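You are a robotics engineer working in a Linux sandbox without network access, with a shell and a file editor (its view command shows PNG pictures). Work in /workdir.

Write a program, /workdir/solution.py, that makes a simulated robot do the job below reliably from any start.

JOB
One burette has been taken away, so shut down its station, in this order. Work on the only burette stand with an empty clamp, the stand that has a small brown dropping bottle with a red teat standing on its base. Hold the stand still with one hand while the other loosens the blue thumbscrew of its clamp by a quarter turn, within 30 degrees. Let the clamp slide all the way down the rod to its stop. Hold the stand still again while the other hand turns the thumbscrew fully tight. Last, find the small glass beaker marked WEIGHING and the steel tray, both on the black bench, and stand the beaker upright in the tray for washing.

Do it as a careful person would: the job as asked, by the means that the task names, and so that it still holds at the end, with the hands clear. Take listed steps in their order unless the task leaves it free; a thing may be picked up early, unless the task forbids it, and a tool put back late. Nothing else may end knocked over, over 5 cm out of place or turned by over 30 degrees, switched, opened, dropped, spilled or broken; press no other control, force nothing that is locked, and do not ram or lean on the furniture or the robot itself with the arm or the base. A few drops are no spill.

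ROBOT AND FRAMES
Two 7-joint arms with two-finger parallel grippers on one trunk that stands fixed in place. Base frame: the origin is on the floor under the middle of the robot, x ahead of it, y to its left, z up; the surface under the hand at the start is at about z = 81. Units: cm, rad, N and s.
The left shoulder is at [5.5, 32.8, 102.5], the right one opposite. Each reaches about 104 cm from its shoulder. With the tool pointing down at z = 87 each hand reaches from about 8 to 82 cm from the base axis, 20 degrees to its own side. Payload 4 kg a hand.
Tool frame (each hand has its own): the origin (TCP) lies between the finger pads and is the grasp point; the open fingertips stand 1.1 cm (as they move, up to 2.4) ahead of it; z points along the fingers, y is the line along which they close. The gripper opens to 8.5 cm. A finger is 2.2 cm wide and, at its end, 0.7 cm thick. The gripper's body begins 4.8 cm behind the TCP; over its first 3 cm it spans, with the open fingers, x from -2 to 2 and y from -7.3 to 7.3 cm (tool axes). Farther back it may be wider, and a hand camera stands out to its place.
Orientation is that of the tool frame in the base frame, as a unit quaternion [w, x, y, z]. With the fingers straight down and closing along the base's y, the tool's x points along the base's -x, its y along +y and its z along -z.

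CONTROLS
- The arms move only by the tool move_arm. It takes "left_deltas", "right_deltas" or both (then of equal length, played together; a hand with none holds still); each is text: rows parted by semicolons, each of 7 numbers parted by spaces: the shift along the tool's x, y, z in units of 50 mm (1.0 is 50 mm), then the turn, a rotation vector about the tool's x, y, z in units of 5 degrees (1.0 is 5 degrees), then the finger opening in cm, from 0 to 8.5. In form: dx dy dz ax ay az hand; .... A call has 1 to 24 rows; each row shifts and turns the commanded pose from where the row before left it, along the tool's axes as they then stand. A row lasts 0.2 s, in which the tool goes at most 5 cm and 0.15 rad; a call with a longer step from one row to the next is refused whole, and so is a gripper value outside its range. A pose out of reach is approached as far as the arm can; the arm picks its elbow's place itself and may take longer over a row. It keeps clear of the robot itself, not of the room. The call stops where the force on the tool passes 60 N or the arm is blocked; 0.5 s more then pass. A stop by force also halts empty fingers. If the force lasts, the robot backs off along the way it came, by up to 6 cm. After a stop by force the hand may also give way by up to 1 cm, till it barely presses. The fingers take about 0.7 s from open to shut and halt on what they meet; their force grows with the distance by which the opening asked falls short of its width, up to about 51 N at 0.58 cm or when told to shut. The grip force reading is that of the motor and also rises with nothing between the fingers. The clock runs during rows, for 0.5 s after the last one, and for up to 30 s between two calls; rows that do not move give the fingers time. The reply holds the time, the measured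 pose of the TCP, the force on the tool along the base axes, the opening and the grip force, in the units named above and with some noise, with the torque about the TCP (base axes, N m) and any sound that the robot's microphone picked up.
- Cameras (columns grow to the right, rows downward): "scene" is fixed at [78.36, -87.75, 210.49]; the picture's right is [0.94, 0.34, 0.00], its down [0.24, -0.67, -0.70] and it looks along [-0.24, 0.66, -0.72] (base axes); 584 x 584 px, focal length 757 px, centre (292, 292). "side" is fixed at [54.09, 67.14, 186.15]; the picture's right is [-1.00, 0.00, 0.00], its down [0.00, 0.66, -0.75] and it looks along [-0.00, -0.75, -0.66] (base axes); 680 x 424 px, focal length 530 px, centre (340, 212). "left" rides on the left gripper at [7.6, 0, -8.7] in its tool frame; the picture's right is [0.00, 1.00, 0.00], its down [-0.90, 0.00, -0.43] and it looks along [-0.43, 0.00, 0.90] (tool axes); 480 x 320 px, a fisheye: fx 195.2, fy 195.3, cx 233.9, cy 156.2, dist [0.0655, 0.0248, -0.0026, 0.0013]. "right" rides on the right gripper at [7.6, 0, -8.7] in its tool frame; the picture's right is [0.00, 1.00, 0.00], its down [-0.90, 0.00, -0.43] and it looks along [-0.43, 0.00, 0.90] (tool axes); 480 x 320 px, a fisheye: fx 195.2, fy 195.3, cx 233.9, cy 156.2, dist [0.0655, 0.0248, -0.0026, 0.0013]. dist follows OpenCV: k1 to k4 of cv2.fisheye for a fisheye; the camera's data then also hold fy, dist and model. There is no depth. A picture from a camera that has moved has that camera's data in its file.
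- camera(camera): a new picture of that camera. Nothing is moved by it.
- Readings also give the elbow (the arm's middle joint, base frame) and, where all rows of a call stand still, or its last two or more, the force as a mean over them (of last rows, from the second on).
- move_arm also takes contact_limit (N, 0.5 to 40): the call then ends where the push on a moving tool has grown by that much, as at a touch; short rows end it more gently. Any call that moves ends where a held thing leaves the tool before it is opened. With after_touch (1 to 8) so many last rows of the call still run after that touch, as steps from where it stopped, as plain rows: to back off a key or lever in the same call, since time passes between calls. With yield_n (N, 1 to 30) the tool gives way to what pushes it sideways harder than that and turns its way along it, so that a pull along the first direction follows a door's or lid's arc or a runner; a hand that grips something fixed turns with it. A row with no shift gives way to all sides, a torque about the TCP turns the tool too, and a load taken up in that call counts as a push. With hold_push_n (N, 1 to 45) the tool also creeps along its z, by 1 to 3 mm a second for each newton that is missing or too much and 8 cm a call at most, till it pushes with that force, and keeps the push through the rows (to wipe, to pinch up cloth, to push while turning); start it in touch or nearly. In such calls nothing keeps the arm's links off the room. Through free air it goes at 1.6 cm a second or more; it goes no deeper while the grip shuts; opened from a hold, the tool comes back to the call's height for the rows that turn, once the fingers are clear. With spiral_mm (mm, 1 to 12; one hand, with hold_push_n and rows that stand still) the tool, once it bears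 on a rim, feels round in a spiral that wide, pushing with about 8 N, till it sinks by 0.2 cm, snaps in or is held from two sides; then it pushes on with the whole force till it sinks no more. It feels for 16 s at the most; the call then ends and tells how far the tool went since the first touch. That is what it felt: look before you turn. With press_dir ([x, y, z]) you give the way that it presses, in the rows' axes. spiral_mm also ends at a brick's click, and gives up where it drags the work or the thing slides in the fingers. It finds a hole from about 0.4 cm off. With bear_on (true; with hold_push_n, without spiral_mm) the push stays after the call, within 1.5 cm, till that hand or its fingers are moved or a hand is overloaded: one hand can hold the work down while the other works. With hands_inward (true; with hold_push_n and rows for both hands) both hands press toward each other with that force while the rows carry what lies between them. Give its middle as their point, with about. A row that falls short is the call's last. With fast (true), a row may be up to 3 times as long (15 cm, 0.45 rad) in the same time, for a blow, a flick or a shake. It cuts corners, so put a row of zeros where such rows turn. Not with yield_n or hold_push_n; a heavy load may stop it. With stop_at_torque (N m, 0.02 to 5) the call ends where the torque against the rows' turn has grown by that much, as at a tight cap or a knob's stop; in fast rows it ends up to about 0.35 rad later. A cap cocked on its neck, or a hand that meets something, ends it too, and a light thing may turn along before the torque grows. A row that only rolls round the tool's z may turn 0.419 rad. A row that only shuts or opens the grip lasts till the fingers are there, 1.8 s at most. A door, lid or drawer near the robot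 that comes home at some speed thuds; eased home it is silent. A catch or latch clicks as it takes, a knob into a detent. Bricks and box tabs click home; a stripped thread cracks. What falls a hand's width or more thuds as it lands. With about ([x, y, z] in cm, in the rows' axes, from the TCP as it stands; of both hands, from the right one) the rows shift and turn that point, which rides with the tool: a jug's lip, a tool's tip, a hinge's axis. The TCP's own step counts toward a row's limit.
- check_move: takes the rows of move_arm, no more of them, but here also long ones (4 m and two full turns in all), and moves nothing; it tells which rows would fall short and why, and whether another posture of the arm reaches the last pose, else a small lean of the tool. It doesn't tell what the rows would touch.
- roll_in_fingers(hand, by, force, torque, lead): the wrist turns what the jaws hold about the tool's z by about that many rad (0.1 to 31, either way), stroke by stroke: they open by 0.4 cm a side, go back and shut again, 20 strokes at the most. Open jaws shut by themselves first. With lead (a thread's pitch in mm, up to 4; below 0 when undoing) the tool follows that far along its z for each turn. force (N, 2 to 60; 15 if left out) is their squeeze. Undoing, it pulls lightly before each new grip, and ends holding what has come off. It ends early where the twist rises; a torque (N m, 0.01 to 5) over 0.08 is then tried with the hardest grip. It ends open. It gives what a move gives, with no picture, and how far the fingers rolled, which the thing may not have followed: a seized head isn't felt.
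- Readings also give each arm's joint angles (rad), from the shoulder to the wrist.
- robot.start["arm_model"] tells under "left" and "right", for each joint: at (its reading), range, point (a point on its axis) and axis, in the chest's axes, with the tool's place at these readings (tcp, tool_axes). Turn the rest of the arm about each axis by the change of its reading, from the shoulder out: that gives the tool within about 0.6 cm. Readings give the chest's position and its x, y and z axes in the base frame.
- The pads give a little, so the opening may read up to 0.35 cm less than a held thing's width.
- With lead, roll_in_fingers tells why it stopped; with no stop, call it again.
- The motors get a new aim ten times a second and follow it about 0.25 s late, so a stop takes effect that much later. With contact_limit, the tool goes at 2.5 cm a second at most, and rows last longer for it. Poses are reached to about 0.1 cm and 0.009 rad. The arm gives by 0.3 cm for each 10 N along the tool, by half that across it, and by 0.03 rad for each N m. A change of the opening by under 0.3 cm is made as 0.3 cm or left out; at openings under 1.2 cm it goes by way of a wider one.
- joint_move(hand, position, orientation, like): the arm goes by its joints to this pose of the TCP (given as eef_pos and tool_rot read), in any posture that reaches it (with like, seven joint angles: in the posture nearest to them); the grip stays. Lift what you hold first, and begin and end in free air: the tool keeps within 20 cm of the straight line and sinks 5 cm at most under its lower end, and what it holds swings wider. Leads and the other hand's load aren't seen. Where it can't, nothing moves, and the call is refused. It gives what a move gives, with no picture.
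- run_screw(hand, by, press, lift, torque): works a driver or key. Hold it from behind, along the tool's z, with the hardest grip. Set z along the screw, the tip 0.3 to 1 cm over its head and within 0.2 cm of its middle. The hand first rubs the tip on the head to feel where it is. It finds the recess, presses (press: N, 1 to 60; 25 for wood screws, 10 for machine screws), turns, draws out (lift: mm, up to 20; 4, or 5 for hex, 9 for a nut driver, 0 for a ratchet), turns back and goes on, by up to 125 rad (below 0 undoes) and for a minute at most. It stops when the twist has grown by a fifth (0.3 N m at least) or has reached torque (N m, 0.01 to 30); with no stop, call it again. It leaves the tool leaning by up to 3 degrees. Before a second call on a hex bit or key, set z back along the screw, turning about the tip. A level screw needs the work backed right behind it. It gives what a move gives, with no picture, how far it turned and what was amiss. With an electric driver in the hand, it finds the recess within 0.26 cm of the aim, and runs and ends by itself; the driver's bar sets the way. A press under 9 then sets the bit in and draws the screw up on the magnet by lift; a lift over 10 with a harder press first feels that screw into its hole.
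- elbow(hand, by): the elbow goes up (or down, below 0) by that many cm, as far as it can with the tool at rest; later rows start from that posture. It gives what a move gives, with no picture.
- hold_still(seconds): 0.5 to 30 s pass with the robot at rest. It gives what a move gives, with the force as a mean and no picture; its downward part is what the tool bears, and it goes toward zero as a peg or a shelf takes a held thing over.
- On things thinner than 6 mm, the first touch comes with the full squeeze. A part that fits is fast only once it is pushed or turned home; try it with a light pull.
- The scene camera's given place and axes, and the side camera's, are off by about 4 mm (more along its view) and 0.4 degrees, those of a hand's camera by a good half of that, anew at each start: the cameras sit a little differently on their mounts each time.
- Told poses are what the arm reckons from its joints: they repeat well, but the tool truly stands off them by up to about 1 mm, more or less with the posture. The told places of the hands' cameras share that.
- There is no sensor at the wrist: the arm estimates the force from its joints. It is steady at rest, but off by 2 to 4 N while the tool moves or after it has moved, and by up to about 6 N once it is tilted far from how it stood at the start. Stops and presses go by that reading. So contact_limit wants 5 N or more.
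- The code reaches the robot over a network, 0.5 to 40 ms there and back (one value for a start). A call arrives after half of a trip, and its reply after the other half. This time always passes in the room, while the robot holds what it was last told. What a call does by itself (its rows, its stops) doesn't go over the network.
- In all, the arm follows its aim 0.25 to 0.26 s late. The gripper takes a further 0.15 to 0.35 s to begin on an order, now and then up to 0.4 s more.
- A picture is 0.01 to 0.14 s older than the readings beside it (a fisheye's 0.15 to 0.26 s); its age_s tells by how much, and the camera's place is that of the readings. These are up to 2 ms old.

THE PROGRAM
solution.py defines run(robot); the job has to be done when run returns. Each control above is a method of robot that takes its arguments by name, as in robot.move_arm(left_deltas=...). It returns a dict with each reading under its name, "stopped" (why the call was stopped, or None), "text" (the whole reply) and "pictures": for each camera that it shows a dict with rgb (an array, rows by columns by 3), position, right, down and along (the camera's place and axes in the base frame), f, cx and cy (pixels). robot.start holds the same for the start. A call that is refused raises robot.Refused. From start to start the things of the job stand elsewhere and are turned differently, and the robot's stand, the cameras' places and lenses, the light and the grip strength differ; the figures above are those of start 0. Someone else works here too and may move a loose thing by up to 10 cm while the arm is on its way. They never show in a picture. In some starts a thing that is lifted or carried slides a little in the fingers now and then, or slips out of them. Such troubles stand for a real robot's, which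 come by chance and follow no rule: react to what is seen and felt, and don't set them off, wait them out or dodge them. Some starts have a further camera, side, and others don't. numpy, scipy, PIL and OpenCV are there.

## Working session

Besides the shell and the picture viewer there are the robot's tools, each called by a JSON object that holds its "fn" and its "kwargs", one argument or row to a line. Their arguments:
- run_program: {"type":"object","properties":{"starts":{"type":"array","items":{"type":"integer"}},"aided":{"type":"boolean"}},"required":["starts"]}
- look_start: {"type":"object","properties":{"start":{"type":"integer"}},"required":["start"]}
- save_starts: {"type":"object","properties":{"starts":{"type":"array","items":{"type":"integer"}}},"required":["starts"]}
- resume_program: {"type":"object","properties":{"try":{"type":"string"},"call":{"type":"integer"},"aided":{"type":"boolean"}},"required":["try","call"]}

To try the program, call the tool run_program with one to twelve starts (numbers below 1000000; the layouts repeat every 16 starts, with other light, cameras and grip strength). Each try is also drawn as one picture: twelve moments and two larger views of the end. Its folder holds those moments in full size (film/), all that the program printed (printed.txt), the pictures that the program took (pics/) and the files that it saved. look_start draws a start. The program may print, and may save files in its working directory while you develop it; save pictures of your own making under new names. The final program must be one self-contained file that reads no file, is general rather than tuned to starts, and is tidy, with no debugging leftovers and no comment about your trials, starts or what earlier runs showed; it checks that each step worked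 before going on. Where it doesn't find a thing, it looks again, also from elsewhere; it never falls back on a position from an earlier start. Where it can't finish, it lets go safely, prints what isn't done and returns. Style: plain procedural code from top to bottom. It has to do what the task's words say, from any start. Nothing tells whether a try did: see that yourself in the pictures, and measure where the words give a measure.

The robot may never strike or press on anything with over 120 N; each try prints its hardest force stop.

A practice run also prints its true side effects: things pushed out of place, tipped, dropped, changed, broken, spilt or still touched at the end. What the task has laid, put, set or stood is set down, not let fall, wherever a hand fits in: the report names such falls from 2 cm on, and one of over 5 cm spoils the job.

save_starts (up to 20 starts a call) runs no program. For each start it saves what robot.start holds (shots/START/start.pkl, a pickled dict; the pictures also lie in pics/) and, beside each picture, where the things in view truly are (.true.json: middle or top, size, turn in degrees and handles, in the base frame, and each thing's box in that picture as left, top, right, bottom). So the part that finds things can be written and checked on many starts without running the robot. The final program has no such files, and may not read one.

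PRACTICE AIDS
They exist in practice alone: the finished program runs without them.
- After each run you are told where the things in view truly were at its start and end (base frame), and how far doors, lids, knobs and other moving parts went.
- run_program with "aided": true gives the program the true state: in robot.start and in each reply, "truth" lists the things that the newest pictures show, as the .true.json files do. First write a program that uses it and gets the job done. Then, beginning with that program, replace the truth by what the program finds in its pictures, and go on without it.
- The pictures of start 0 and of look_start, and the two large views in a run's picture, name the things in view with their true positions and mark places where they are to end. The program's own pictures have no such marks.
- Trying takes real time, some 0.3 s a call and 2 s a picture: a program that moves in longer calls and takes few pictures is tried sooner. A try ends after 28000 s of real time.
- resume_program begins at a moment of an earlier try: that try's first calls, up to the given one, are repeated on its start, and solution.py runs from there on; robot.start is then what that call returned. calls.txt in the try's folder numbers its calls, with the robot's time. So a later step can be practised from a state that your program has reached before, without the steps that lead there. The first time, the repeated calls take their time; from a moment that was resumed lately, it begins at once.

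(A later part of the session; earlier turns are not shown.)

```bash
cd /workdir; ls; cat lib.py; cat t3.py
```

```text
k1.py
k10.py
k2.py
k3.py
k4.py
k5.py
k6.py
k7.py
k8.py
k9.py
kin.py
lib.py
mont.py
pics
runs
shots
solution.py
start0
summ.py
t1.py
t2.py
t3.py
t4.py
v
import numpy as np, cv2, pickle, time
from scipy.spatial.transform import Rotation as Rot

def pose(r, hand):
    w, x, y, z = r[hand + '_tool_rot']
    return np.array(r[hand + '_eef_pos'], float), Rot.from_quat([x, y, z, w]).as_matrix()

def quat(R):
    x, y, z, w = Rot.from_matrix(R).as_quat()
    return [float(w), float(x), float(y), float(z)]

def frame(yaw, pitch, roll):
    """tool pointing +x, camera on top at 0,0,0; pitch down positive; roll about tool z (deg)"""
    base = np.array([[0, 0, 1.], [0, -1, 0], [1, 0, 0]])
    return Rot.from_euler('ZYX', [yaw, pitch, roll], degrees=True).as_matrix() @ base

def path_rows(poses, grip):
    rows = []
    for (p0, R0), (p1, R1) in zip(poses, poses[1:]):
        d = R0.T @ (p1 - p0) / 5
        a = np.degrees(Rot.from_matrix(R0.T @ R1).as_rotvec()) / 5
        rows.append(' '.join('%.5f' % v for v in [*d, *a, grip]))
    return rows

def line(p0, R0, p1, R1, step=4.0, turn=0.13):
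    rv = Rot.from_matrix(R0.T @ R1).as_rotvec()
    n = max(1, int(np.ceil(max(np.linalg.norm(p1 - p0) / step, np.linalg.norm(rv) / turn))))
    return [(p0 + (p1 - p0) * k / n, R0 @ Rot.from_rotvec(rv * k / n).as_matrix()) for k in range(n + 1)]

def brief(r, hand):
    p, R = pose(r, hand)
    return '%s t=%.1f p=%s z=%s x=%s F=%s M=%s w=%.2f g=%.1f q=%s el=%s st=%s' % (hand, r['time'], p, R[:, 2].round(3), R[:, 0].round(3), r[hand + '_contact_force'], r[hand + '_moment'], r[hand + '_grip_width'], r[hand + '_grasp_force'], np.round(r[hand + '_joint angles'], 2), r[hand + '_elbow'], r['stopped'])

def go(robot, r, hand, p, R, grip, step=4.0, turn=0.13, **kw):
    p0, R0 = pose(r, hand)
    rows = path_rows(line(p0, R0, np.array(p, float), R, step, turn), grip)
    for i in range(0, len(rows), 24):
        r = robot.move_arm(**{hand + '_deltas': '; '.join(rows[i:i + 24])}, **kw)
        if r['stopped']:
            break
    print(brief(r, hand))
    return r
S = {}
def Rx(d): return Rot.from_euler('x', d, degrees=True).as_matrix()
def jm(robot, hand, p, R, like):
    S['r'] = robot.joint_move(hand=hand, position=[float(v) for v in p], orientation=quat(R), like=like)
    chk(hand, p, R, 'jm')
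def chk(hand, p, R, tag):
    pp, RR = pose(S['r'], hand)
    e, a = np.linalg.norm(pp - p), np.linalg.norm(Rot.from_matrix(RR.T @ R).as_rotvec())
    log('%s err %.2f %.3f' % (tag, e, a), brief(S['r'], hand))
    if e > .3 or a > .03 or S['r']['stopped']: print('SHORT', tag, hand, p, e, a, S['r']['stopped'])
def log(*a):
    open('log.txt', 'a').write(' '.join(str(v) for v in a) + '\n')
def mv(robot, hand, p, R, g, step=4.0, **kw):
    p0, R0 = pose(S['r'], hand)
    rows = path_rows(line(p0, R0, np.array(p, float), R, step), g)
    for i in range(0, len(rows), 24):
        S['r'] = robot.move_arm(**{hand + '_deltas': '; '.join(rows[i:i + 24])}, **kw)
        if S['r']['stopped']: break
    chk(hand, p, R, 'mv')
def gr(robot, hand, w):
    S['r'] = robot.move_arm(**{hand + '_deltas': '0 0 0 0 0 0 %.2f' % w}); log('grip', brief(S['r'], hand))
def pic(robot, cam, tag):
    c = robot.camera(camera=cam)
    for t in c['truth']:
        S['T'][t['name'] + ('T' if 'top' in t else '')] = t
    T = S['T']
    log('  pic', tag, [(T[k]['centre'], T[k].get('now', T[k].get('tilt'))) for k in ['burette stand', 'third stand thumbscrew', 'weighing beaker', 'steel tray'] if k in T])
    S['pics'][tag] = (c['pictures'][cam], {k: T[k] for k in ['burette stand', 'third stand thumbscrew', 'weighing beaker', 'steel tray'] if k in T}, {k: v for k, v in S['r'].items() if k.startswith(('left', 'right'))})
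def spin(robot, hand, c, deg, n, **kw):
    p, R = pose(S['r'], hand)
    P = [(c + Rx(a) @ (p - c), Rx(a) @ R) for a in np.linspace(0, deg, n + 1)]
    S['r'] = robot.move_arm(**{hand + '_deltas': '; '.join(path_rows(P, 0))}, **kw)
    log('spin', deg, brief(S['r'], hand))
def run(robot):
    S['r'] = robot.start; S['pics'] = {}
    S['T'] = {t['name'] + ('T' if 'top' in t else ''): t for t in robot.start['truth']}
    try: job(robot)
    finally: pickle.dump(S['pics'], open('pics.pkl', 'wb'))
def job(robot):
    cen = lambda k: np.array(S['T'][k]['centre'])
    ts = cen('third stand thumbscrew')
    rod = lambda z: ts + [4, 0, 0] + (ts[2] - z) * np.array([0, -.03, -1])
    jm(robot, 'left', [42, 8, 112], frame(-25, 25, 0), [.6, .2, -.4, 2.2, -1, -.7, .8])
    pic(robot, 'left', 'sv0')
    jm(robot, 'right', [45, -16, 116], frame(20, 28, 0), [.3, .3, -.6, 2.2, -.8, -.7, .8])
    pic(robot, 'right', 'sv2')
    mv(robot, 'left', [52, 10, 108], frame(5, 20, 0), 8.5)
    pic(robot, 'left', 'sv1')
    RT = frame(0, 0, 0); RR = frame(40, 0, 0)
    mv(robot, 'left', ts + [-14, -8, -1], RT, 8.5); pic(robot, 'left', 'top0')
    mv(robot, 'left', ts + [-11, 4, -1], RT, 8.5); pic(robot, 'left', 'top1')
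    mv(robot, 'left', ts + [-6, 0, -2], RT, 8.5); pic(robot, 'left', 'top2')
    mv(robot, 'right', rod(110) - 13 * RR[:, 2], RR, 8.5); pic(robot, 'right', 'rod0')
    mv(robot, 'right', rod(110) - 5 * RR[:, 2], RR, 4.5); pic(robot, 'right', 'rod1')
    mv(robot, 'right', rod(110), RR, 4.5); pic(robot, 'right', 'rod2')
    gr(robot, 'right', 0); pic(robot, 'right', 'rod3')
    mv(robot, 'left', ts + [-4, 0, 0], RT, 3); pic(robot, 'left', 'top3')
    mv(robot, 'left', ts + [-.8, 0, 0], RT, 3); pic(robot, 'left', 'top4')
    gr(robot, 'left', 0); pic(robot, 'left', 'top5')
    spin(robot, 'left', ts, -90, 15); pic(robot, 'left', 'top6')
    gr(robot, 'right', 4.5)
    mv(robot, 'right', rod(110) - 17 * RR[:, 2], RR, 4.5)
    gr(robot, 'left', 3)
    mv(robot, 'left', ts + [-9, 0, 0], Rx(-90) @ RT, 3, 2)
    S['r'] = robot.hold_still(seconds=2); pic(robot, 'right', 'bot0')
    b = cen('third stand thumbscrew')
    RB = frame(30, 15, 0); RL = Rx(-90) @ RB; RC = frame(10, 25, 0)
    mv(robot, 'right', rod(120) - 17 * RR[:, 2], RR, 4.5)
    mv(robot, 'left', b - 11 * RC[:, 2], RC, 8.5); pic(robot, 'left', 'bot1')
    mv(robot, 'left', b - 9 * RL[:, 2], RL, 8.5); pic(robot, 'left', 'bot2')
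    mv(robot, 'right', rod(120) - 5 * RR[:, 2], RR, 4.5); pic(robot, 'right', 'rod4')
    mv(robot, 'right', rod(120), RR, 4.5); gr(robot, 'right', 0)
    mv(robot, 'left', b - 4.5 * RL[:, 2], RL, 2.8); pic(robot, 'left', 'bot3')
    mv(robot, 'left', b - 1 * RL[:, 2], RL, 2.8); pic(robot, 'left', 'bot4')
    gr(robot, 'left', 0); pic(robot, 'left', 'bot5')
    spin(robot, 'left', b, 75, 12); pic(robot, 'left', 'bot6')
    for k in range(6):
        spin(robot, 'left', b, 5, 2); pic(robot, 'left', 'bot7')
    gr(robot, 'left', 2.8)
    p, R = pose(S['r'], 'left')
    mv(robot, 'left', p - 6 * R[:, 2], R, 2.8)
    mv(robot, 'left', b - 9 * RC[:, 2], RC, 8.5); pic(robot, 'left', 'bot8')
    gr(robot, 'right', 4.5)
    mv(robot, 'right', rod(120) - 14 * RR[:, 2], RR, 4.5)
    mv(robot, 'right', [46, -44, 128], frame(0, 30, 0), 8.5)
    mv(robot, 'left', [47, 3, 108], frame(-35, 25, 0), 8.5)
    mv(robot, 'left', [44, 5, 108], frame(-35, 80, 0), 8.5)
    RD = frame(0, 80, 0)
    mv(robot, 'left', [42, 5, 108], RD, 8.5); pic(robot, 'left', 'bk0')
    mv(robot, 'left', [42, -14, 108], RD, 8.5); pic(robot, 'left', 'bk1')
    mv(robot, 'left', [42, 24, 108], RD, 8.5); pic(robot, 'left', 'bk2')
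    for k in range(3):
        bk = cen('weighing beaker'); bk[2] = 84.3
        RG = frame(0, 60, 0) if bk[0] > ts[0] - 17 else frame(0, 90, 0)
        mv(robot, 'left', bk - 9 * RG[:, 2], RG, 8.5); pic(robot, 'left', 'bk3')
        if np.linalg.norm(cen('weighing beaker')[:2] - bk[:2]) < .5: break
        print('beaker moved', bk, cen('weighing beaker'))
    mv(robot, 'left', bk, RG, 8.5); pic(robot, 'left', 'bk4')
    gr(robot, 'left', 0); pic(robot, 'left', 'bk5')
    mv(robot, 'left', bk + [0, 0, 5.2], RG, 0); pic(robot, 'left', 'bk6')
    tr = cen('steel tray'); tr[2] = 84.6
    RP = Rot.from_euler('z', -45, degrees=True).as_matrix() @ RG
    mv(robot, 'left', tr + [0, 0, 4.9], RP, 0); pic(robot, 'left', 'bk7')
    mv(robot, 'left', tr + [0, 0, 1], RP, 0)
    mv(robot, 'left', tr + [0, 0, -.5], RP, 0, .15, contact_limit=6); pic(robot, 'left', 'bk8')
    gr(robot, 'left', 7)
    mv(robot, 'left', tr - 9 * RP[:, 2], RP, 7); pic(robot, 'left', 'bk9')
    mv(robot, 'left', tr + [0, 0, 18], RP, 8.5); pic(robot, 'left', 'bk10')
```

```bash
cd /workdir; ls runs runs/007_start0; cat runs/007_start0/log.txt | cut -c1-260
```

```text
runs:
002_start0
003_start0
004_start0
005_start0
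006_start0
007_start0

runs/007_start0:
calls.txt
film
film.png
log.txt
pics
pics.pkl
printed.txt
solution.py
jm err 0.04 0.005 left t=11.1 p=[ 42.     8.03 111.98] z=[ 0.819 -0.385 -0.425] x=[ 0.386 -0.177  0.905] F=[0.1, -3.8, 3.4] M=[0.43, 0.05, 0.32] w=8.51 g=0.0 q=[ 0.41 -0.21 -0.37  2.4  -1.07 -0.3   0.83] el=[-2.1, 37.2, 143.59] st=None
  pic sv0 [([73.2, 5.6, 111.9], 0), ([68.0, 7.6, 134.4], 0.0), ([53.6, 3.7, 84.0], 0), ([42.0, -20.0, 83.1], 0)]
jm err 0.05 0.004 right t=19.2 p=[ 44.98 -16.03 115.97] z=[ 0.831  0.301 -0.468] x=[0.441 0.157 0.884] F=[0.8, -0.8, -2.1] M=[0.29, 0.01, 0.07] w=8.51 g=0.1 q=[ 0.17 -0.34 -0.22  2.28 -0.05  0.11 -0.03] el=[-7.91, -36.01, 142.09] st=None
  pic sv2 [([73.2, 5.6, 111.9], 0), ([68.0, 7.6, 134.4], 0.0), ([53.6, 3.7, 84.0], 0), ([42.0, -20.0, 83.1], 0)]
mv err 0.06 0.003 left t=20.7 p=[ 51.99  10.02 108.06] z=[ 0.937  0.084 -0.34 ] x=[0.339 0.029 0.94 ] F=[-1.0, -3.2, 1.7] M=[0.18, 0.13, 0.54] w=8.51 g=0.1 q=[ 0.54  0.32 -0.54  2.19 -1.38 -1.17  0.75] el=[17.3, 26.9, 142.61] st=None
  pic sv1 [([73.2, 5.6, 111.9], 0), ([68.0, 7.6, 134.4], 0.0), ([53.6, 3.7, 84.0], 0), ([42.0, -20.0, 83.1], 0)]
mv err 0.14 0.003 left t=22.8 p=[ 53.91  -0.51 133.41] z=[1.    0.003 0.   ] x=[-0.  0.  1.] F=[-2.3, -2.9, 1.6] M=[0.07, 0.09, 0.48] w=8.51 g=0.2 q=[ 0.67  0.23 -0.54  1.7  -1.34 -1.26  1.22] el=[13.7, 27.69, 143.5] st=None
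  pic top0 [([73.2, 5.6, 111.9], 0), ([68.0, 7.6, 134.4], 0.0), ([53.6, 3.7, 84.0], 0), ([42.0, -20.0, 83.1], 0)]
mv err 0.08 0.005 left t=24.1 p=[ 57.    11.68 133.4 ] z=[ 1.    -0.003  0.003] x=[-0.003 -0.003  1.   ] F=[-1.6, -4.1, 2.2] M=[0.06, 0.18, 0.68] w=8.51 g=0.0 q=[ 0.42  0.01 -0.39  1.93 -1.23 -0.87  1.08] el=[6.31, 33.5, 144.62] st=None
  pic top1 [([73.2, 5.6, 111.9], 0), ([68.0, 7.6, 134.4], 0.0), ([53.6, 3.7, 84.0], 0), ([42.0, -20.0, 83.1], 0)]
mv err 0.13 0.002 left t=25.8 p=[ 61.98   7.67 132.51] z=[ 1.    -0.001  0.001] x=[-0.001 -0.001  1.   ] F=[-1.4, -3.2, 1.4] M=[0.08, 0.18, 0.56] w=8.51 g=0.1 q=[ 0.45  0.18 -0.4   1.79 -1.19 -0.93  1.09] el=[12.6, 30.5, 144.0] st=None
  pic top2 [([73.2, 5.6, 111.9], 0), ([68.0, 7.6, 134.4], 0.0), ([53.6, 3.7, 84.0], 0), ([42.0, -20.0, 83.1], 0)]
mv err 0.04 0.001 right t=28.6 p=[ 62.04  -1.46 110.03] z=[0.765 0.643 0.   ] x=[0. 0. 1.] F=[0.1, 0.7, -3.0] M=[0.35, -0.25, -0.21] w=8.51 g=0.1 q=[ 0.35  0.53  0.02  2.18  0.39 -1.18 -0.16] el=[26.31, -26.09, 138.7] st=None
  pic rod0 [([73.2, 5.6, 111.9], 0), ([68.0, 7.6, 134.4], 0.0), ([53.6, 3.7, 84.0], 0), ([42.0, -20.0, 83.1], 0)]
mv err 0.07 0.004 right t=30.8 p=[ 68.12   3.71 110.  ] z=[ 0.764  0.645 -0.   ] x=[-0.  0.  1.] F=[-1.0, -0.9, -0.7] M=[-0.02, 0.08, 0.03] w=4.52 g=0.0 q=[ 0.4   0.63 -0.    1.93  0.35 -1.02 -0.18] el=[29.1, -23.7, 136.39] st=None
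  pic rod1 [([73.2, 5.6, 111.9], 0), ([68.0, 7.6, 134.4], 0.0), ([53.6, 3.7, 84.0], 0), ([42.0, -20.0, 83.1], 0)]
mv err 0.10 0.004 right t=31.7 p=[ 72.02   6.82 109.91] z=[ 0.764  0.645 -0.   ] x=[-0.  0.  1.] F=[-0.5, 0.7, -1.4] M=[0.22, -0.06, -0.06] w=4.52 g=0.0 q=[ 0.43  0.7  -0.01  1.76  0.34 -0.92 -0.2 ] el=[31.01, -22.2, 134.6] st=None
  pic rod2 [([73.2, 5.6, 111.9], 0), ([68.0, 7.6, 134.4], 0.0), ([53.6, 3.7, 84.0], 0), ([42.0, -20.0, 83.1], 0)]
grip right t=33.2 p=[ 72.     6.84 109.95] z=[ 0.767  0.642 -0.001] x=[-0.009  0.013  1.   ] F=[-0.1, 0.3, -2.7] M=[-0.17, -0.22, 0.12] w=0.95 g=50.4 q=[ 0.44  0.7  -0.01  1.77  0.32 -0.92 -0.18] el=[30.9, -21.99, 134.6] st=None
  pic rod3 [([73.2, 5.6, 111.9], 0), ([68.0, 7.6, 134.4], 0.0), ([53.6, 3.7, 84.0], 0), ([42.0, -20.0, 83.1], 0)]
mv err 0.14 0.006 left t=35.3 p=[ 64.1    7.53 134.33] z=[ 1.     0.003 -0.004] x=[0.004 0.003 1.   ] F=[-2.2, -2.5, 1.4] M=[0.11, 0.1, 0.48] w=3.04 g=0.1 q=[ 0.44  0.2  -0.39  1.69 -1.24 -0.88  1.17] el=[13.51, 30.21, 143.81] st=None
  pic top3 [([73.2, 5.6, 111.9], 0), ([68.0, 7.6, 134.4], 0.0), ([53.6, 3.7, 84.0], 0), ([42.0, -20.0, 83.1], 0)]
mv err 0.07 0.006 left t=36.0 p=[ 67.17   7.55 134.36] z=[ 1.     0.006 -0.   ] x=[-0.  0.  1.] F=[-1.5, -3.0, 0.3] M=[0.02, -0.01, 0.53] w=3.04 g=0.0 q=[ 0.41  0.25 -0.36  1.63 -1.2  -0.84  1.17] el=[15.58, 29.4, 143.3] st=None
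  pic top4 [([73.2, 5.6, 111.9], 0), ([68.0, 7.6, 134.4], 0.0), ([53.6, 3.7, 84.0], 0), ([42.0, -20.0, 83.1], 0)]
grip left t=37.4 p=[ 67.18   7.57 134.33] z=[1.    0.003 0.   ] x=[-0.  0.  1.] F=[-0.8, -3.4, 1.5] M=[0.16, 0.49, 0.55] w=1.06 g=50.2 q=[ 0.41  0.25 -0.36  1.63 -1.2  -0.84  1.17] el=[15.58, 29.4, 143.3] st=None
  pic top5 [([73.2, 5.6, 111.9], 0), ([68.0, 7.6, 134.4], 0.0), ([53.6, 3.7, 84.0], 0), ([42.0, -20.0, 83.1], 0)]
spin -90 left t=41.6 p=[ 67.21   7.51 134.4 ] z=[ 1.    -0.002 -0.006] x=[0.002 1.    0.004] F=[-1.2, -2.8, -1.6] M=[0.21, 0.09, 0.26] w=1.06 g=50.3 q=[ 0.34  0.26 -0.47  1.62 -1.2  -0.86 -0.37] el=[16.2, 30.1, 143.21] st=None
  pic top6 [([73.2, 5.6, 111.9], 0), ([68.0, 7.6, 134.4], 89.6), ([53.6, 3.7, 84.0], 0), ([42.0, -20.0, 83.1], 0)]
grip right t=43.0 p=[ 72.04   6.78 109.94] z=[ 0.767  0.642 -0.002] x=[0.001 0.002 1.   ] F=[-0.3, 1.4, -1.0] M=[0.1, -0.03, -0.3] w=4.48 g=0.0 q=[ 0.43  0.7  -0.01  1.77  0.33 -0.92 -0.19] el=[30.9, -22.2, 134.6] st=None
mv err 0.07 0.004 right t=44.6 p=[ 58.92  -4.02 110.  ] z=[ 0.768  0.641 -0.002] x=[0.    0.003 1.   ] F=[1.7, 2.0, -2.0] M=[0.25, -0.06, 0.01] w=4.48 g=0.1 q=[ 0.31  0.49  0.02  2.3   0.42 -1.25 -0.15] el=[24.89, -27.4, 139.61] st=None
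grip left t=47.1 p=[ 67.18   7.51 134.37] z=[ 1.    -0.001 -0.005] x=[0.001 1.    0.003] F=[-1.1, -3.1, 0.1] M=[0.08, 0.03, 0.61] w=3.00 g=0.8 q=[ 0.34  0.26 -0.47  1.62 -1.2  -0.86 -0.37] el=[16.09, 30.09, 143.2] st=None
mv err 0.11 0.005 left t=48.6 p=[ 58.93   7.6  134.48] z=[ 1.    -0.002  0.004] x=[ 0.002  1.    -0.002] F=[-0.9, -2.8, 1.1] M=[0.03, 0.11, 0.52] w=3.00 g=0.0 q=[ 0.39  0.12 -0.51  1.79 -1.27 -0.96 -0.4 ] el=[10.48, 31.81, 144.29] st=None
  pic bot0 [([73.2, 5.6, 111.9], 0), ([68.0, 6.2, 91.4], 89.8), ([53.6, 3.7, 84.0], 0), ([42.0, -20.0, 83.1], 0)]
mv err 0.09 0.004 right t=53.0 p=[ 58.96  -3.7  119.93] z=[ 0.764  0.645 -0.   ] x=[-0.  0.  1.] F=[1.0, 0.0, -0.2] M=[0.01, 0.12, -0.01] w=4.48 g=0.1 q=[ 0.3   0.24 -0.02  2.18  0.5  -0.91 -0.32] el=[15.5, -30.68, 143.39] st=None
mv err 0.10 0.003 left t=56.1 p=[58.16  4.44 95.96] z=[ 0.891  0.158 -0.425] x=[0.419 0.074 0.905] F=[1.1, -2.1, 1.1] M=[0.14, 0.1, 0.45] w=8.47 g=0.1 q=[ 0.67  0.69 -0.38  1.95 -1.34 -1.18  0.64] el=[27.2, 16.9, 135.1] st=None
  pic bot1 [([73.2, 5.6, 111.9], 0), ([68.0, 6.2, 91.4], 89.8), ([53.6, 3.7, 84.0], 0), ([42.0, -20.0, 83.1], 0)]
mv err 0.14 0.005 left t=59.0 p=[60.52  8.45 95.85] z=[ 0.835 -0.264 -0.482] x=[ 0.228  0.965 -0.132] F=[0.3, -3.2, 2.8] M=[0.22, 0.18, 0.49] w=8.47 g=0.1 q=[-0.05  0.66 -0.79  2.2  -0.64 -0.87 -1.  ] el=[31.29, 34.98, 136.08] st=None
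  pic bot2 [([73.2, 5.6, 111.9], 0), ([68.0, 6.2, 91.4], 89.8), ([53.6, 3.7, 84.0], 0), ([42.0, -20.0, 83.1], 0)]
mv err 0.16 0.014 right t=60.9 p=[ 68.2    3.89 120.14] z=[ 0.775  0.632 -0.   ] x=[-0.  0.  1.] F=[-0.8, 0.4, -1.0] M=[0.16, 0.14, -0.06] w=4.48 g=0.0 q=[ 0.38  0.44 -0.04  1.83  0.42 -0.74 -0.3 ] el=[23.01, -26.71, 140.51] st=None
  pic rod4 [([73.2, 5.6, 111.9], 0), ([68.0, 6.2, 91.4], 89.8), ([53.6, 3.7, 84.0], 0), ([42.0, -20.0, 83.1], 0)]
mv err 0.09 0.004 right t=62.0 p=[ 71.98   7.24 119.95] z=[ 0.764  0.645 -0.   ] x=[-0.  0.  1.] F=[0.2, -0.1, -1.4] M=[0.18, -0.04, 0.01] w=4.48 g=0.1 q=[ 0.4   0.54 -0.05  1.66  0.42 -0.67 -0.31] el=[26.21, -25.0, 138.52] st=None
grip right t=63.3 p=[ 72.     7.19 119.94] z=[0.759 0.651 0.001] x=[-0.01  0.01  1.  ] F=[-0.8, 0.4, -1.1] M=[-0.14, -0.29, 0.05] w=0.95 g=50.8 q=[ 0.4   0.54 -0.05  1.66  0.43 -0.67 -0.3 ] el=[26.21, -25.0, 138.52] st=None
mv err 0.10 0.005 left t=64.7 p=[64.24  7.46 93.55] z=[ 0.837 -0.255 -0.484] x=[ 0.22   0.967 -0.131] F=[0.0, -2.4, 2.7] M=[0.31, 0.2, 0.23] w=2.77 g=0.1 q=[-0.02  0.76 -0.74  2.09 -0.61 -0.87 -0.97] el=[34.5, 34.2, 133.4] st=None
  pic bot3 [([73.2, 5.6, 111.9], 0), ([68.0, 6.2, 91.4], 89.8), ([53.6, 3.7, 84.0], 0), ([42.0, -20.0, 83.1], 0)]
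mv err 0.07 0.004 left t=65.4 p=[67.13  6.4  91.91] z=[ 0.835 -0.263 -0.483] x=[ 0.228  0.965 -0.131] F=[0.1, -2.5, 2.7] M=[0.23, 0.09, 0.26] w=2.81 g=0.0 q=[ 0.    0.82 -0.71  2.   -0.58 -0.84 -0.95] el=[36.58, 33.69, 131.39] st=None
  pic bot4 [([73.2, 5.6, 111.9], 0), ([68.0, 6.2, 91.4], 89.8), ([53.6, 3.7, 84.0], 0), ([42.0, -20.0, 83.1], 0)]
grip left t=66.8 p=[67.1   6.41 91.88] z=[ 0.839 -0.262 -0.476] x=[ 0.23   0.965 -0.125] F=[-0.8, -3.3, 1.5] M=[0.11, -0.28, 0.44] w=1.33 g=51.3 q=[ 0.    0.83 -0.71  2.01 -0.57 -0.85 -0.95] el=[36.69, 33.59, 131.2] st=None
  pic bot5 [([73.2, 5.6, 111.9], 0), ([68.0, 6.2, 91.4], 89.9), ([53.6, 3.7, 84.0], 0), ([42.0, -20.0, 83.1], 0)]
spin 75 left t=69.7 p=[67.09  5.75 91.75] z=[ 0.834  0.393 -0.388] x=[0.24  0.376 0.895] F=[0.1, -2.7, 0.5] M=[0.06, 0.33, 0.43] w=1.33 g=51.0 q=[ 0.68  0.94 -0.27  1.55 -1.48 -1.26  0.51] el=[32.61, 12.17, 127.48] st=None
  pic bot6 [([73.2, 5.6, 111.9], 0), ([68.0, 6.2, 91.4], 14.9), ([53.6, 3.7, 84.0], 0), ([42.0, -20.0, 83.1], 0)]
spin 5 left t=71.4 p=[67.09  5.72 91.71] z=[ 0.835  0.424 -0.35 ] x=[0.238 0.295 0.925] F=[-2.6, -1.9, -0.4] M=[0.04, 0.11, 0.13] w=1.33 g=50.9 q=[ 0.71  0.97 -0.25  1.52 -1.48 -1.3   0.57] el=[32.59, 11.0, 126.5] st=None
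  pic bot7 [([73.2, 5.6, 111.9], 0), ([68.0, 6.2, 91.4], 9.8), ([53.6, 3.7, 84.0], 0), ([42.0, -20.0, 83.1], 0)]
spin 5 left t=72.3 p=[67.11  5.71 91.65] z=[ 0.836  0.453 -0.311] x=[0.237 0.213 0.948] F=[-1.2, -2.5, -0.8] M=[-0.02, 0.15, 0.37] w=1.33 g=50.9 q=[ 0.72  1.   -0.25  1.49 -1.48 -1.35  0.64] el=[32.89, 10.09, 125.41] st=None
  pic bot7 [([73.2, 5.6, 111.9], 0), ([68.0, 6.2, 91.4], 4.8), ([53.6, 3.7, 84.0], 0), ([42.0, -20.0, 83.1], 0)]
spin 5 left t=73.2 p=[67.11  5.69 91.61] z=[ 0.836  0.476 -0.272] x=[0.237 0.132 0.962] F=[-1.0, -1.6, -1.8] M=[-0.2, 0.22, 0.16] w=1.33 g=50.7 q=[ 0.74  1.03 -0.23  1.47 -1.48 -1.39  0.7 ] el=[32.79, 9.1, 124.29] st=None
  pic bot7 [([73.2, 5.6, 111.9], 0), ([68.0, 6.2, 91.4], -0.0), ([53.6, 3.7, 84.0], 0), ([42.0, -20.0, 83.1], 0)]
spin 5 left t=74.1 p=[67.05  5.62 91.62] z=[ 0.842  0.486 -0.234] x=[0.224 0.08  0.971] F=[-4.9, -1.4, -2.2] M=[-1.23, -0.12, 0.19] w=1.41 g=51.1 q=[ 0.76  1.05 -0.21  1.46 -1.47 -1.42  0.71] el=[32.69, 8.19, 123.52] st=None
  pic bot7 [([73.2, 5.6, 111.9], 0), ([68.0, 6.2, 91.4], -0.0), ([53.6, 3.7, 84.0], 0), ([42.0, -20.0, 83.1], 0)]
spin 5 left t=75.0 p=[67.04  5.6  91.6 ] z=[ 0.841  0.504 -0.197] x=[0.227 0.002 0.974] F=[-3.9, -1.5, -2.4] M=[-1.19, -0.25, 0.24] w=1.60 g=50.7 q=[ 0.78  1.08 -0.19  1.44 -1.46 -1.45  0.77] el=[32.61, 7.3, 122.51] st=None
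  pic bot7 [([73.2, 5.6, 111.9], 0), ([68.0, 6.2, 91.4], -0.0), ([53.6, 3.7, 84.0], 0), ([42.0, -20.0, 83.1], 0)]
spin 5 left t=76.0 p=[67.03  5.58 91.6 ] z=[ 0.841  0.52  -0.151] x=[ 0.225 -0.081  0.971] F=[-4.5, -0.6, -3.1] M=[-1.22, -0.53, 0.23] w=1.75 g=50.7 q=[ 0.8   1.11 -0.16  1.42 -1.46 -1.48  0.83] el=[32.49, 6.39, 121.4] st=None
  pic bot7 [([73.2, 5.6, 111.9], 0), ([68.0, 6.2, 91.4], -0.0), ([53.6, 3.7, 84.0], 0), ([42.0, -20.0, 83.1], 0)]
grip left t=77.8 p=[67.16  5.69 91.53] z=[ 0.836  0.532 -0.134] x=[ 0.235 -0.127  0.964] F=[-0.9, -1.8, -0.1] M=[0.16, 0.04, 0.35] w=2.85 g=0.0 q=[ 0.81  1.12 -0.15  1.4  -1.46 -1.5   0.87] el=[32.6, 6.02, 120.81] st=None
mv err 0.10 0.005 left t=78.7 p=[62.07  2.53 92.27] z=[ 0.839  0.528 -0.134] x=[ 0.233 -0.127  0.964] F=[-0.1, -1.9, -1.3] M=[0.28, -0.03, 0.45] w=2.85 g=0.1 q=[ 0.9   1.1  -0.18  1.42 -1.53 -1.58  0.86] el=[29.88, 3.99, 121.52] st=None
mv err 0.08 0.005 left t=80.5 p=[60.04  4.79 95.24] z=[ 0.891  0.161 -0.425] x=[0.419 0.072 0.905] F=[0.0, -3.2, 1.3] M=[0.23, 0.13, 0.5] w=8.51 g=0.0 q=[ 0.67  0.71 -0.33  1.92 -1.32 -1.13  0.64] el=[27.71, 16.62, 134.6] st=None
  pic bot8 [([73.1, 5.6, 111.9], 0), ([67.9, 6.2, 91.4], 0.0), ([53.6, 3.7, 84.0], 0), ([42.0, -20.0, 83.1], 0)]
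grip right t=82.1 p=[ 71.97   7.16 119.97] z=[ 0.76   0.65  -0.002] x=[ 0.004 -0.002  1.   ] F=[-0.4, 1.8, -1.0] M=[0.09, 0.04, -0.18] w=4.48 g=0.1 q=[ 0.42  0.54 -0.04  1.66  0.43 -0.67 -0.33] el=[25.99, -24.8, 138.6] st=None
mv err 0.14 0.003 right t=84.1 p=[ 61.33  -1.71 119.95] z=[ 0.766  0.643 -0.   ] x=[ 0.002 -0.002  1.   ] F=[-1.7, 0.2, -0.8] M=[0.11, 0.06, -0.22] w=4.48 g=0.1 q=[ 0.31  0.29 -0.04  2.09  0.47 -0.87 -0.31] el=[17.61, -29.8, 142.79] st=None
mv err 0.14 0.008 right t=87.8 p=[ 45.89 -43.95 127.93] z=[ 0.87  -0.002 -0.494] x=[0.494 0.004 0.87 ] F=[1.1, -0.4, -2.8] M=[0.15, -0.07, -0.04] w=8.47 g=0.1 q=[ 1.06 -0.75  0.59  1.9   0.93  0.94 -0.57] el=[-7.3, -58.09, 133.51] st=None
mv err 0.10 0.004 left t=90.0 p=[ 46.91   3.02 107.95] z=[ 0.745 -0.519 -0.42 ] x=[ 0.344 -0.241  0.907] F=[-1.7, -3.5, 3.4] M=[0.51, 0.03, 0.33] w=8.51 g=0.1 q=[-0.05  0.09 -0.74  2.36 -0.24 -0.43  0.24] el=[9.1, 33.93, 144.4] st=None
mv err 0.08 0.005 left t=95.4 p=[ 44.01   4.93 108.04] z=[ 0.138 -0.098 -0.986] x=[ 0.806 -0.567  0.169] F=[-0.2, -0.4, 0.5] M=[0.04, -0.14, 0.08] w=8.51 g=0.0 q=[-0.14  0.79 -1.68  1.43 -2.22 -1.62  2.37] el=[34.91, 38.5, 132.62] st=None
mv err 0.07 0.007 left t=96.9 p=[ 42.03   4.98 107.94] z=[ 0.177  0.003 -0.984] x=[0.984 0.006 0.177] F=[0.8, -0.9, 0.1] M=[0.23, -0.03, 0.11] w=8.51 g=0.1 q=[-0.06  0.65 -1.49  1.45 -2.32 -1.59  1.77] el=[30.7, 35.69, 136.49] st=None
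  pic bk0 [([73.1, 5.6, 111.9], 0), ([67.9, 6.2, 91.4], 0.0), ([53.6, 3.7, 84.0], 0), ([42.0, -20.0, 83.1], 0)]
mv err 0.16 0.005 left t=98.5 p=[ 41.86 -14.07 108.01] z=[ 0.175 -0.002 -0.985] x=[ 0.985 -0.004  0.175] F=[0.4, -0.6, 1.8] M=[0.1, 0.01, -0.08] w=8.51 g=0.1 q=[ 0.6   0.85 -1.22  0.86 -2.16 -1.77  1.76] el=[32.31, 16.2, 130.8] st=None
  pic bk1 [([73.1, 5.6, 111.9], 0), ([67.9, 6.2, 91.4], 0.0), ([53.6, 3.7, 84.0], 0), ([42.0, -20.0, 83.1], 0)]
mv err 0.17 0.005 left t=101.2 p=[ 42.07  24.15 108.05] z=[ 0.175 -0.004 -0.985] x=[ 0.985 -0.002  0.175] F=[-0.1, -1.4, 1.0] M=[0.21, -0.12, -0.02] w=8.51 g=0.0 q=[-0.79  0.69 -1.89  1.71 -2.34 -1.58  2.03] el=[23.51, 52.69, 135.3] st=None
  pic bk2 [([73.1, 5.6, 111.9], 0), ([67.9, 6.2, 91.4], 0.0), ([53.6, 3.7, 84.0], 0), ([42.0, -20.0, 83.1], 0)]
mv err 0.06 0.009 left t=103.9 p=[49.04  3.71 92.09] z=[ 0.493  0.003 -0.87 ] x=[0.87  0.003 0.493] F=[-0.6, -2.0, 0.7] M=[0.31, -0.15, 0.12] w=8.51 g=0.2 q=[ 0.08  0.78 -1.2   1.87 -1.76 -1.18  1.3 ] el=[35.08, 31.72, 132.9] st=None
  pic bk3 [([73.1, 5.6, 111.9], 0), ([67.9, 6.2, 91.4], 0.0), ([53.6, 3.7, 84.0], 0), ([42.0, -20.0, 83.1], 0)]
mv err 0.07 0.007 left t=105.0 p=[53.62  3.73 84.24] z=[ 0.499  0.005 -0.867] x=[ 0.867 -0.005  0.499] F=[0.0, -2.6, 2.2] M=[0.41, 0.01, 0.19] w=8.51 g=0.1 q=[ 0.1   0.95 -1.07  1.85 -1.55 -1.11  1.23] el=[39.71, 30.41, 127.5] st=None
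  pic bk4 [([73.2, -24.7, 111.7], 0), ([67.9, 6.2, 91.4], 0.0), ([53.6, 3.7, 84.0], 0), ([42.0, -20.0, 83.1], 0)]
grip left t=107.2 p=[53.61  3.74 84.29] z=[ 0.5    0.003 -0.866] x=[ 0.866 -0.005  0.5  ] F=[1.2, -1.8, 2.3] M=[0.31, 0.13, 0.14] w=4.48 g=49.5 q=[ 0.1   0.95 -1.07  1.85 -1.55 -1.11  1.23] el=[39.7, 30.41, 127.6] st=None
  pic bk5 [([73.2, -24.7, 111.7], 0), ([67.9, 6.2, 91.4], 0.0), ([53.6, 3.8, 84.0], 0), ([42.0, -20.0, 83.1], 0)]
mv err 0.03 0.008 left t=108.3 p=[53.61  3.7  89.47] z=[ 0.504 -0.006 -0.864] x=[ 0.864 -0.     0.504] F=[0.6, -1.1, 1.3] M=[0.2, 0.02, 0.03] w=4.48 g=49.1 q=[ 0.06  0.86 -1.14  1.81 -1.66 -1.14  1.34] el=[37.6, 31.9, 130.29] st=None
  pic bk6 [([73.2, -24.7, 111.7], 0), ([67.9, 6.2, 91.4], 0.0), ([53.6, 3.7, 89.2], 0), ([42.0, -20.0, 83.1], 0)]
mv err 0.17 0.005 left t=110.2 p=[ 42.16 -20.06  89.49] z=[ 0.358 -0.353 -0.865] x=[ 0.611 -0.611  0.503] F=[0.3, -1.9, 2.8] M=[0.35, -0.13, 0.04] w=4.48 g=49.1 q=[ 0.4   1.02 -1.24  1.61 -1.62 -1.05  1.89] el=[39.0, 20.01, 125.1] st=None
  pic bk7 [([73.2, -24.7, 111.7], 0), ([67.9, 6.2, 91.4], 0.0), ([42.2, -20.0, 89.2], 0), ([42.0, -20.0, 83.1], 0)]
mv err 0.12 0.009 left t=110.9 p=[ 41.89 -19.98  85.64] z=[ 0.347 -0.35  -0.87 ] x=[ 0.617 -0.613  0.493] F=[0.6, -2.3, 1.5] M=[0.44, -0.1, -0.01] w=4.48 g=49.3 q=[ 0.41  1.07 -1.2   1.64 -1.54 -1.01  1.82] el=[39.9, 19.08, 123.21] st=None
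mv err 0.61 0.002 left t=113.6 p=[ 42.07 -20.05  84.7 ] z=[ 0.355 -0.352 -0.866] x=[ 0.613 -0.612  0.499] F=[-0.2, -1.3, 3.2] M=[0.37, -0.11, 0.09] w=4.45 g=48.5 q=[ 0.42  1.08 -1.17  1.65 -1.51 -1.    1.79] el=[40.0, 18.81, 122.81] st=stopped in row 11 (left 
  pic bk8 [([73.2, -24.7, 111.7], 0), ([67.9, 6.2, 91.4], 0.0), ([42.1, -20.0, 84.4], 0), ([42.0, -20.0, 83.1], 0)]
grip left t=114.8 p=[ 42.   -19.98  84.69] z=[ 0.355 -0.352 -0.866] x=[ 0.613 -0.612  0.499] F=[-0.7, -1.7, 2.7] M=[0.4, -0.19, 0.11] w=6.99 g=0.0 q=[ 0.42  1.08 -1.17  1.66 -1.51 -1.    1.79] el=[40.0, 18.8, 122.9] st=None
mv err 0.03 0.002 left t=116.0 p=[ 38.85 -16.81  92.4 ] z=[ 0.355 -0.354 -0.865] x=[ 0.612 -0.611  0.502] F=[-0.6, -2.2, 3.0] M=[0.46, -0.1, 0.06] w=6.99 g=0.0 q=[ 0.35  0.92 -1.29  1.73 -1.67 -1.06  1.82] el=[37.4, 22.61, 128.61] st=None
  pic bk9 [([73.2, -24.7, 111.7], 0), ([67.9, 6.2, 91.4], 0.0), ([42.0, -19.9, 84.4], 0), ([42.0, -20.0, 83.1], 0)]
mv err 0.13 0.002 left t=117.9 p=[ 42.09 -19.99 102.51] z=[ 0.355 -0.354 -0.865] x=[ 0.612 -0.611  0.502] F=[0.3, -2.7, 2.6] M=[0.43, -0.07, 0.0] w=8.47 g=0.0 q=[ 0.39  0.87 -1.38  1.41 -1.85 -1.23  2.13] el=[35.8, 22.0, 130.11] st=None
  pic bk10 [([73.2, -24.7, 111.7], 0), ([67.9, 6.2, 91.4], 0.0), ([42.0, -19.9, 84.4], 0), ([42.0, -20.0, 83.1], 0)]
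```

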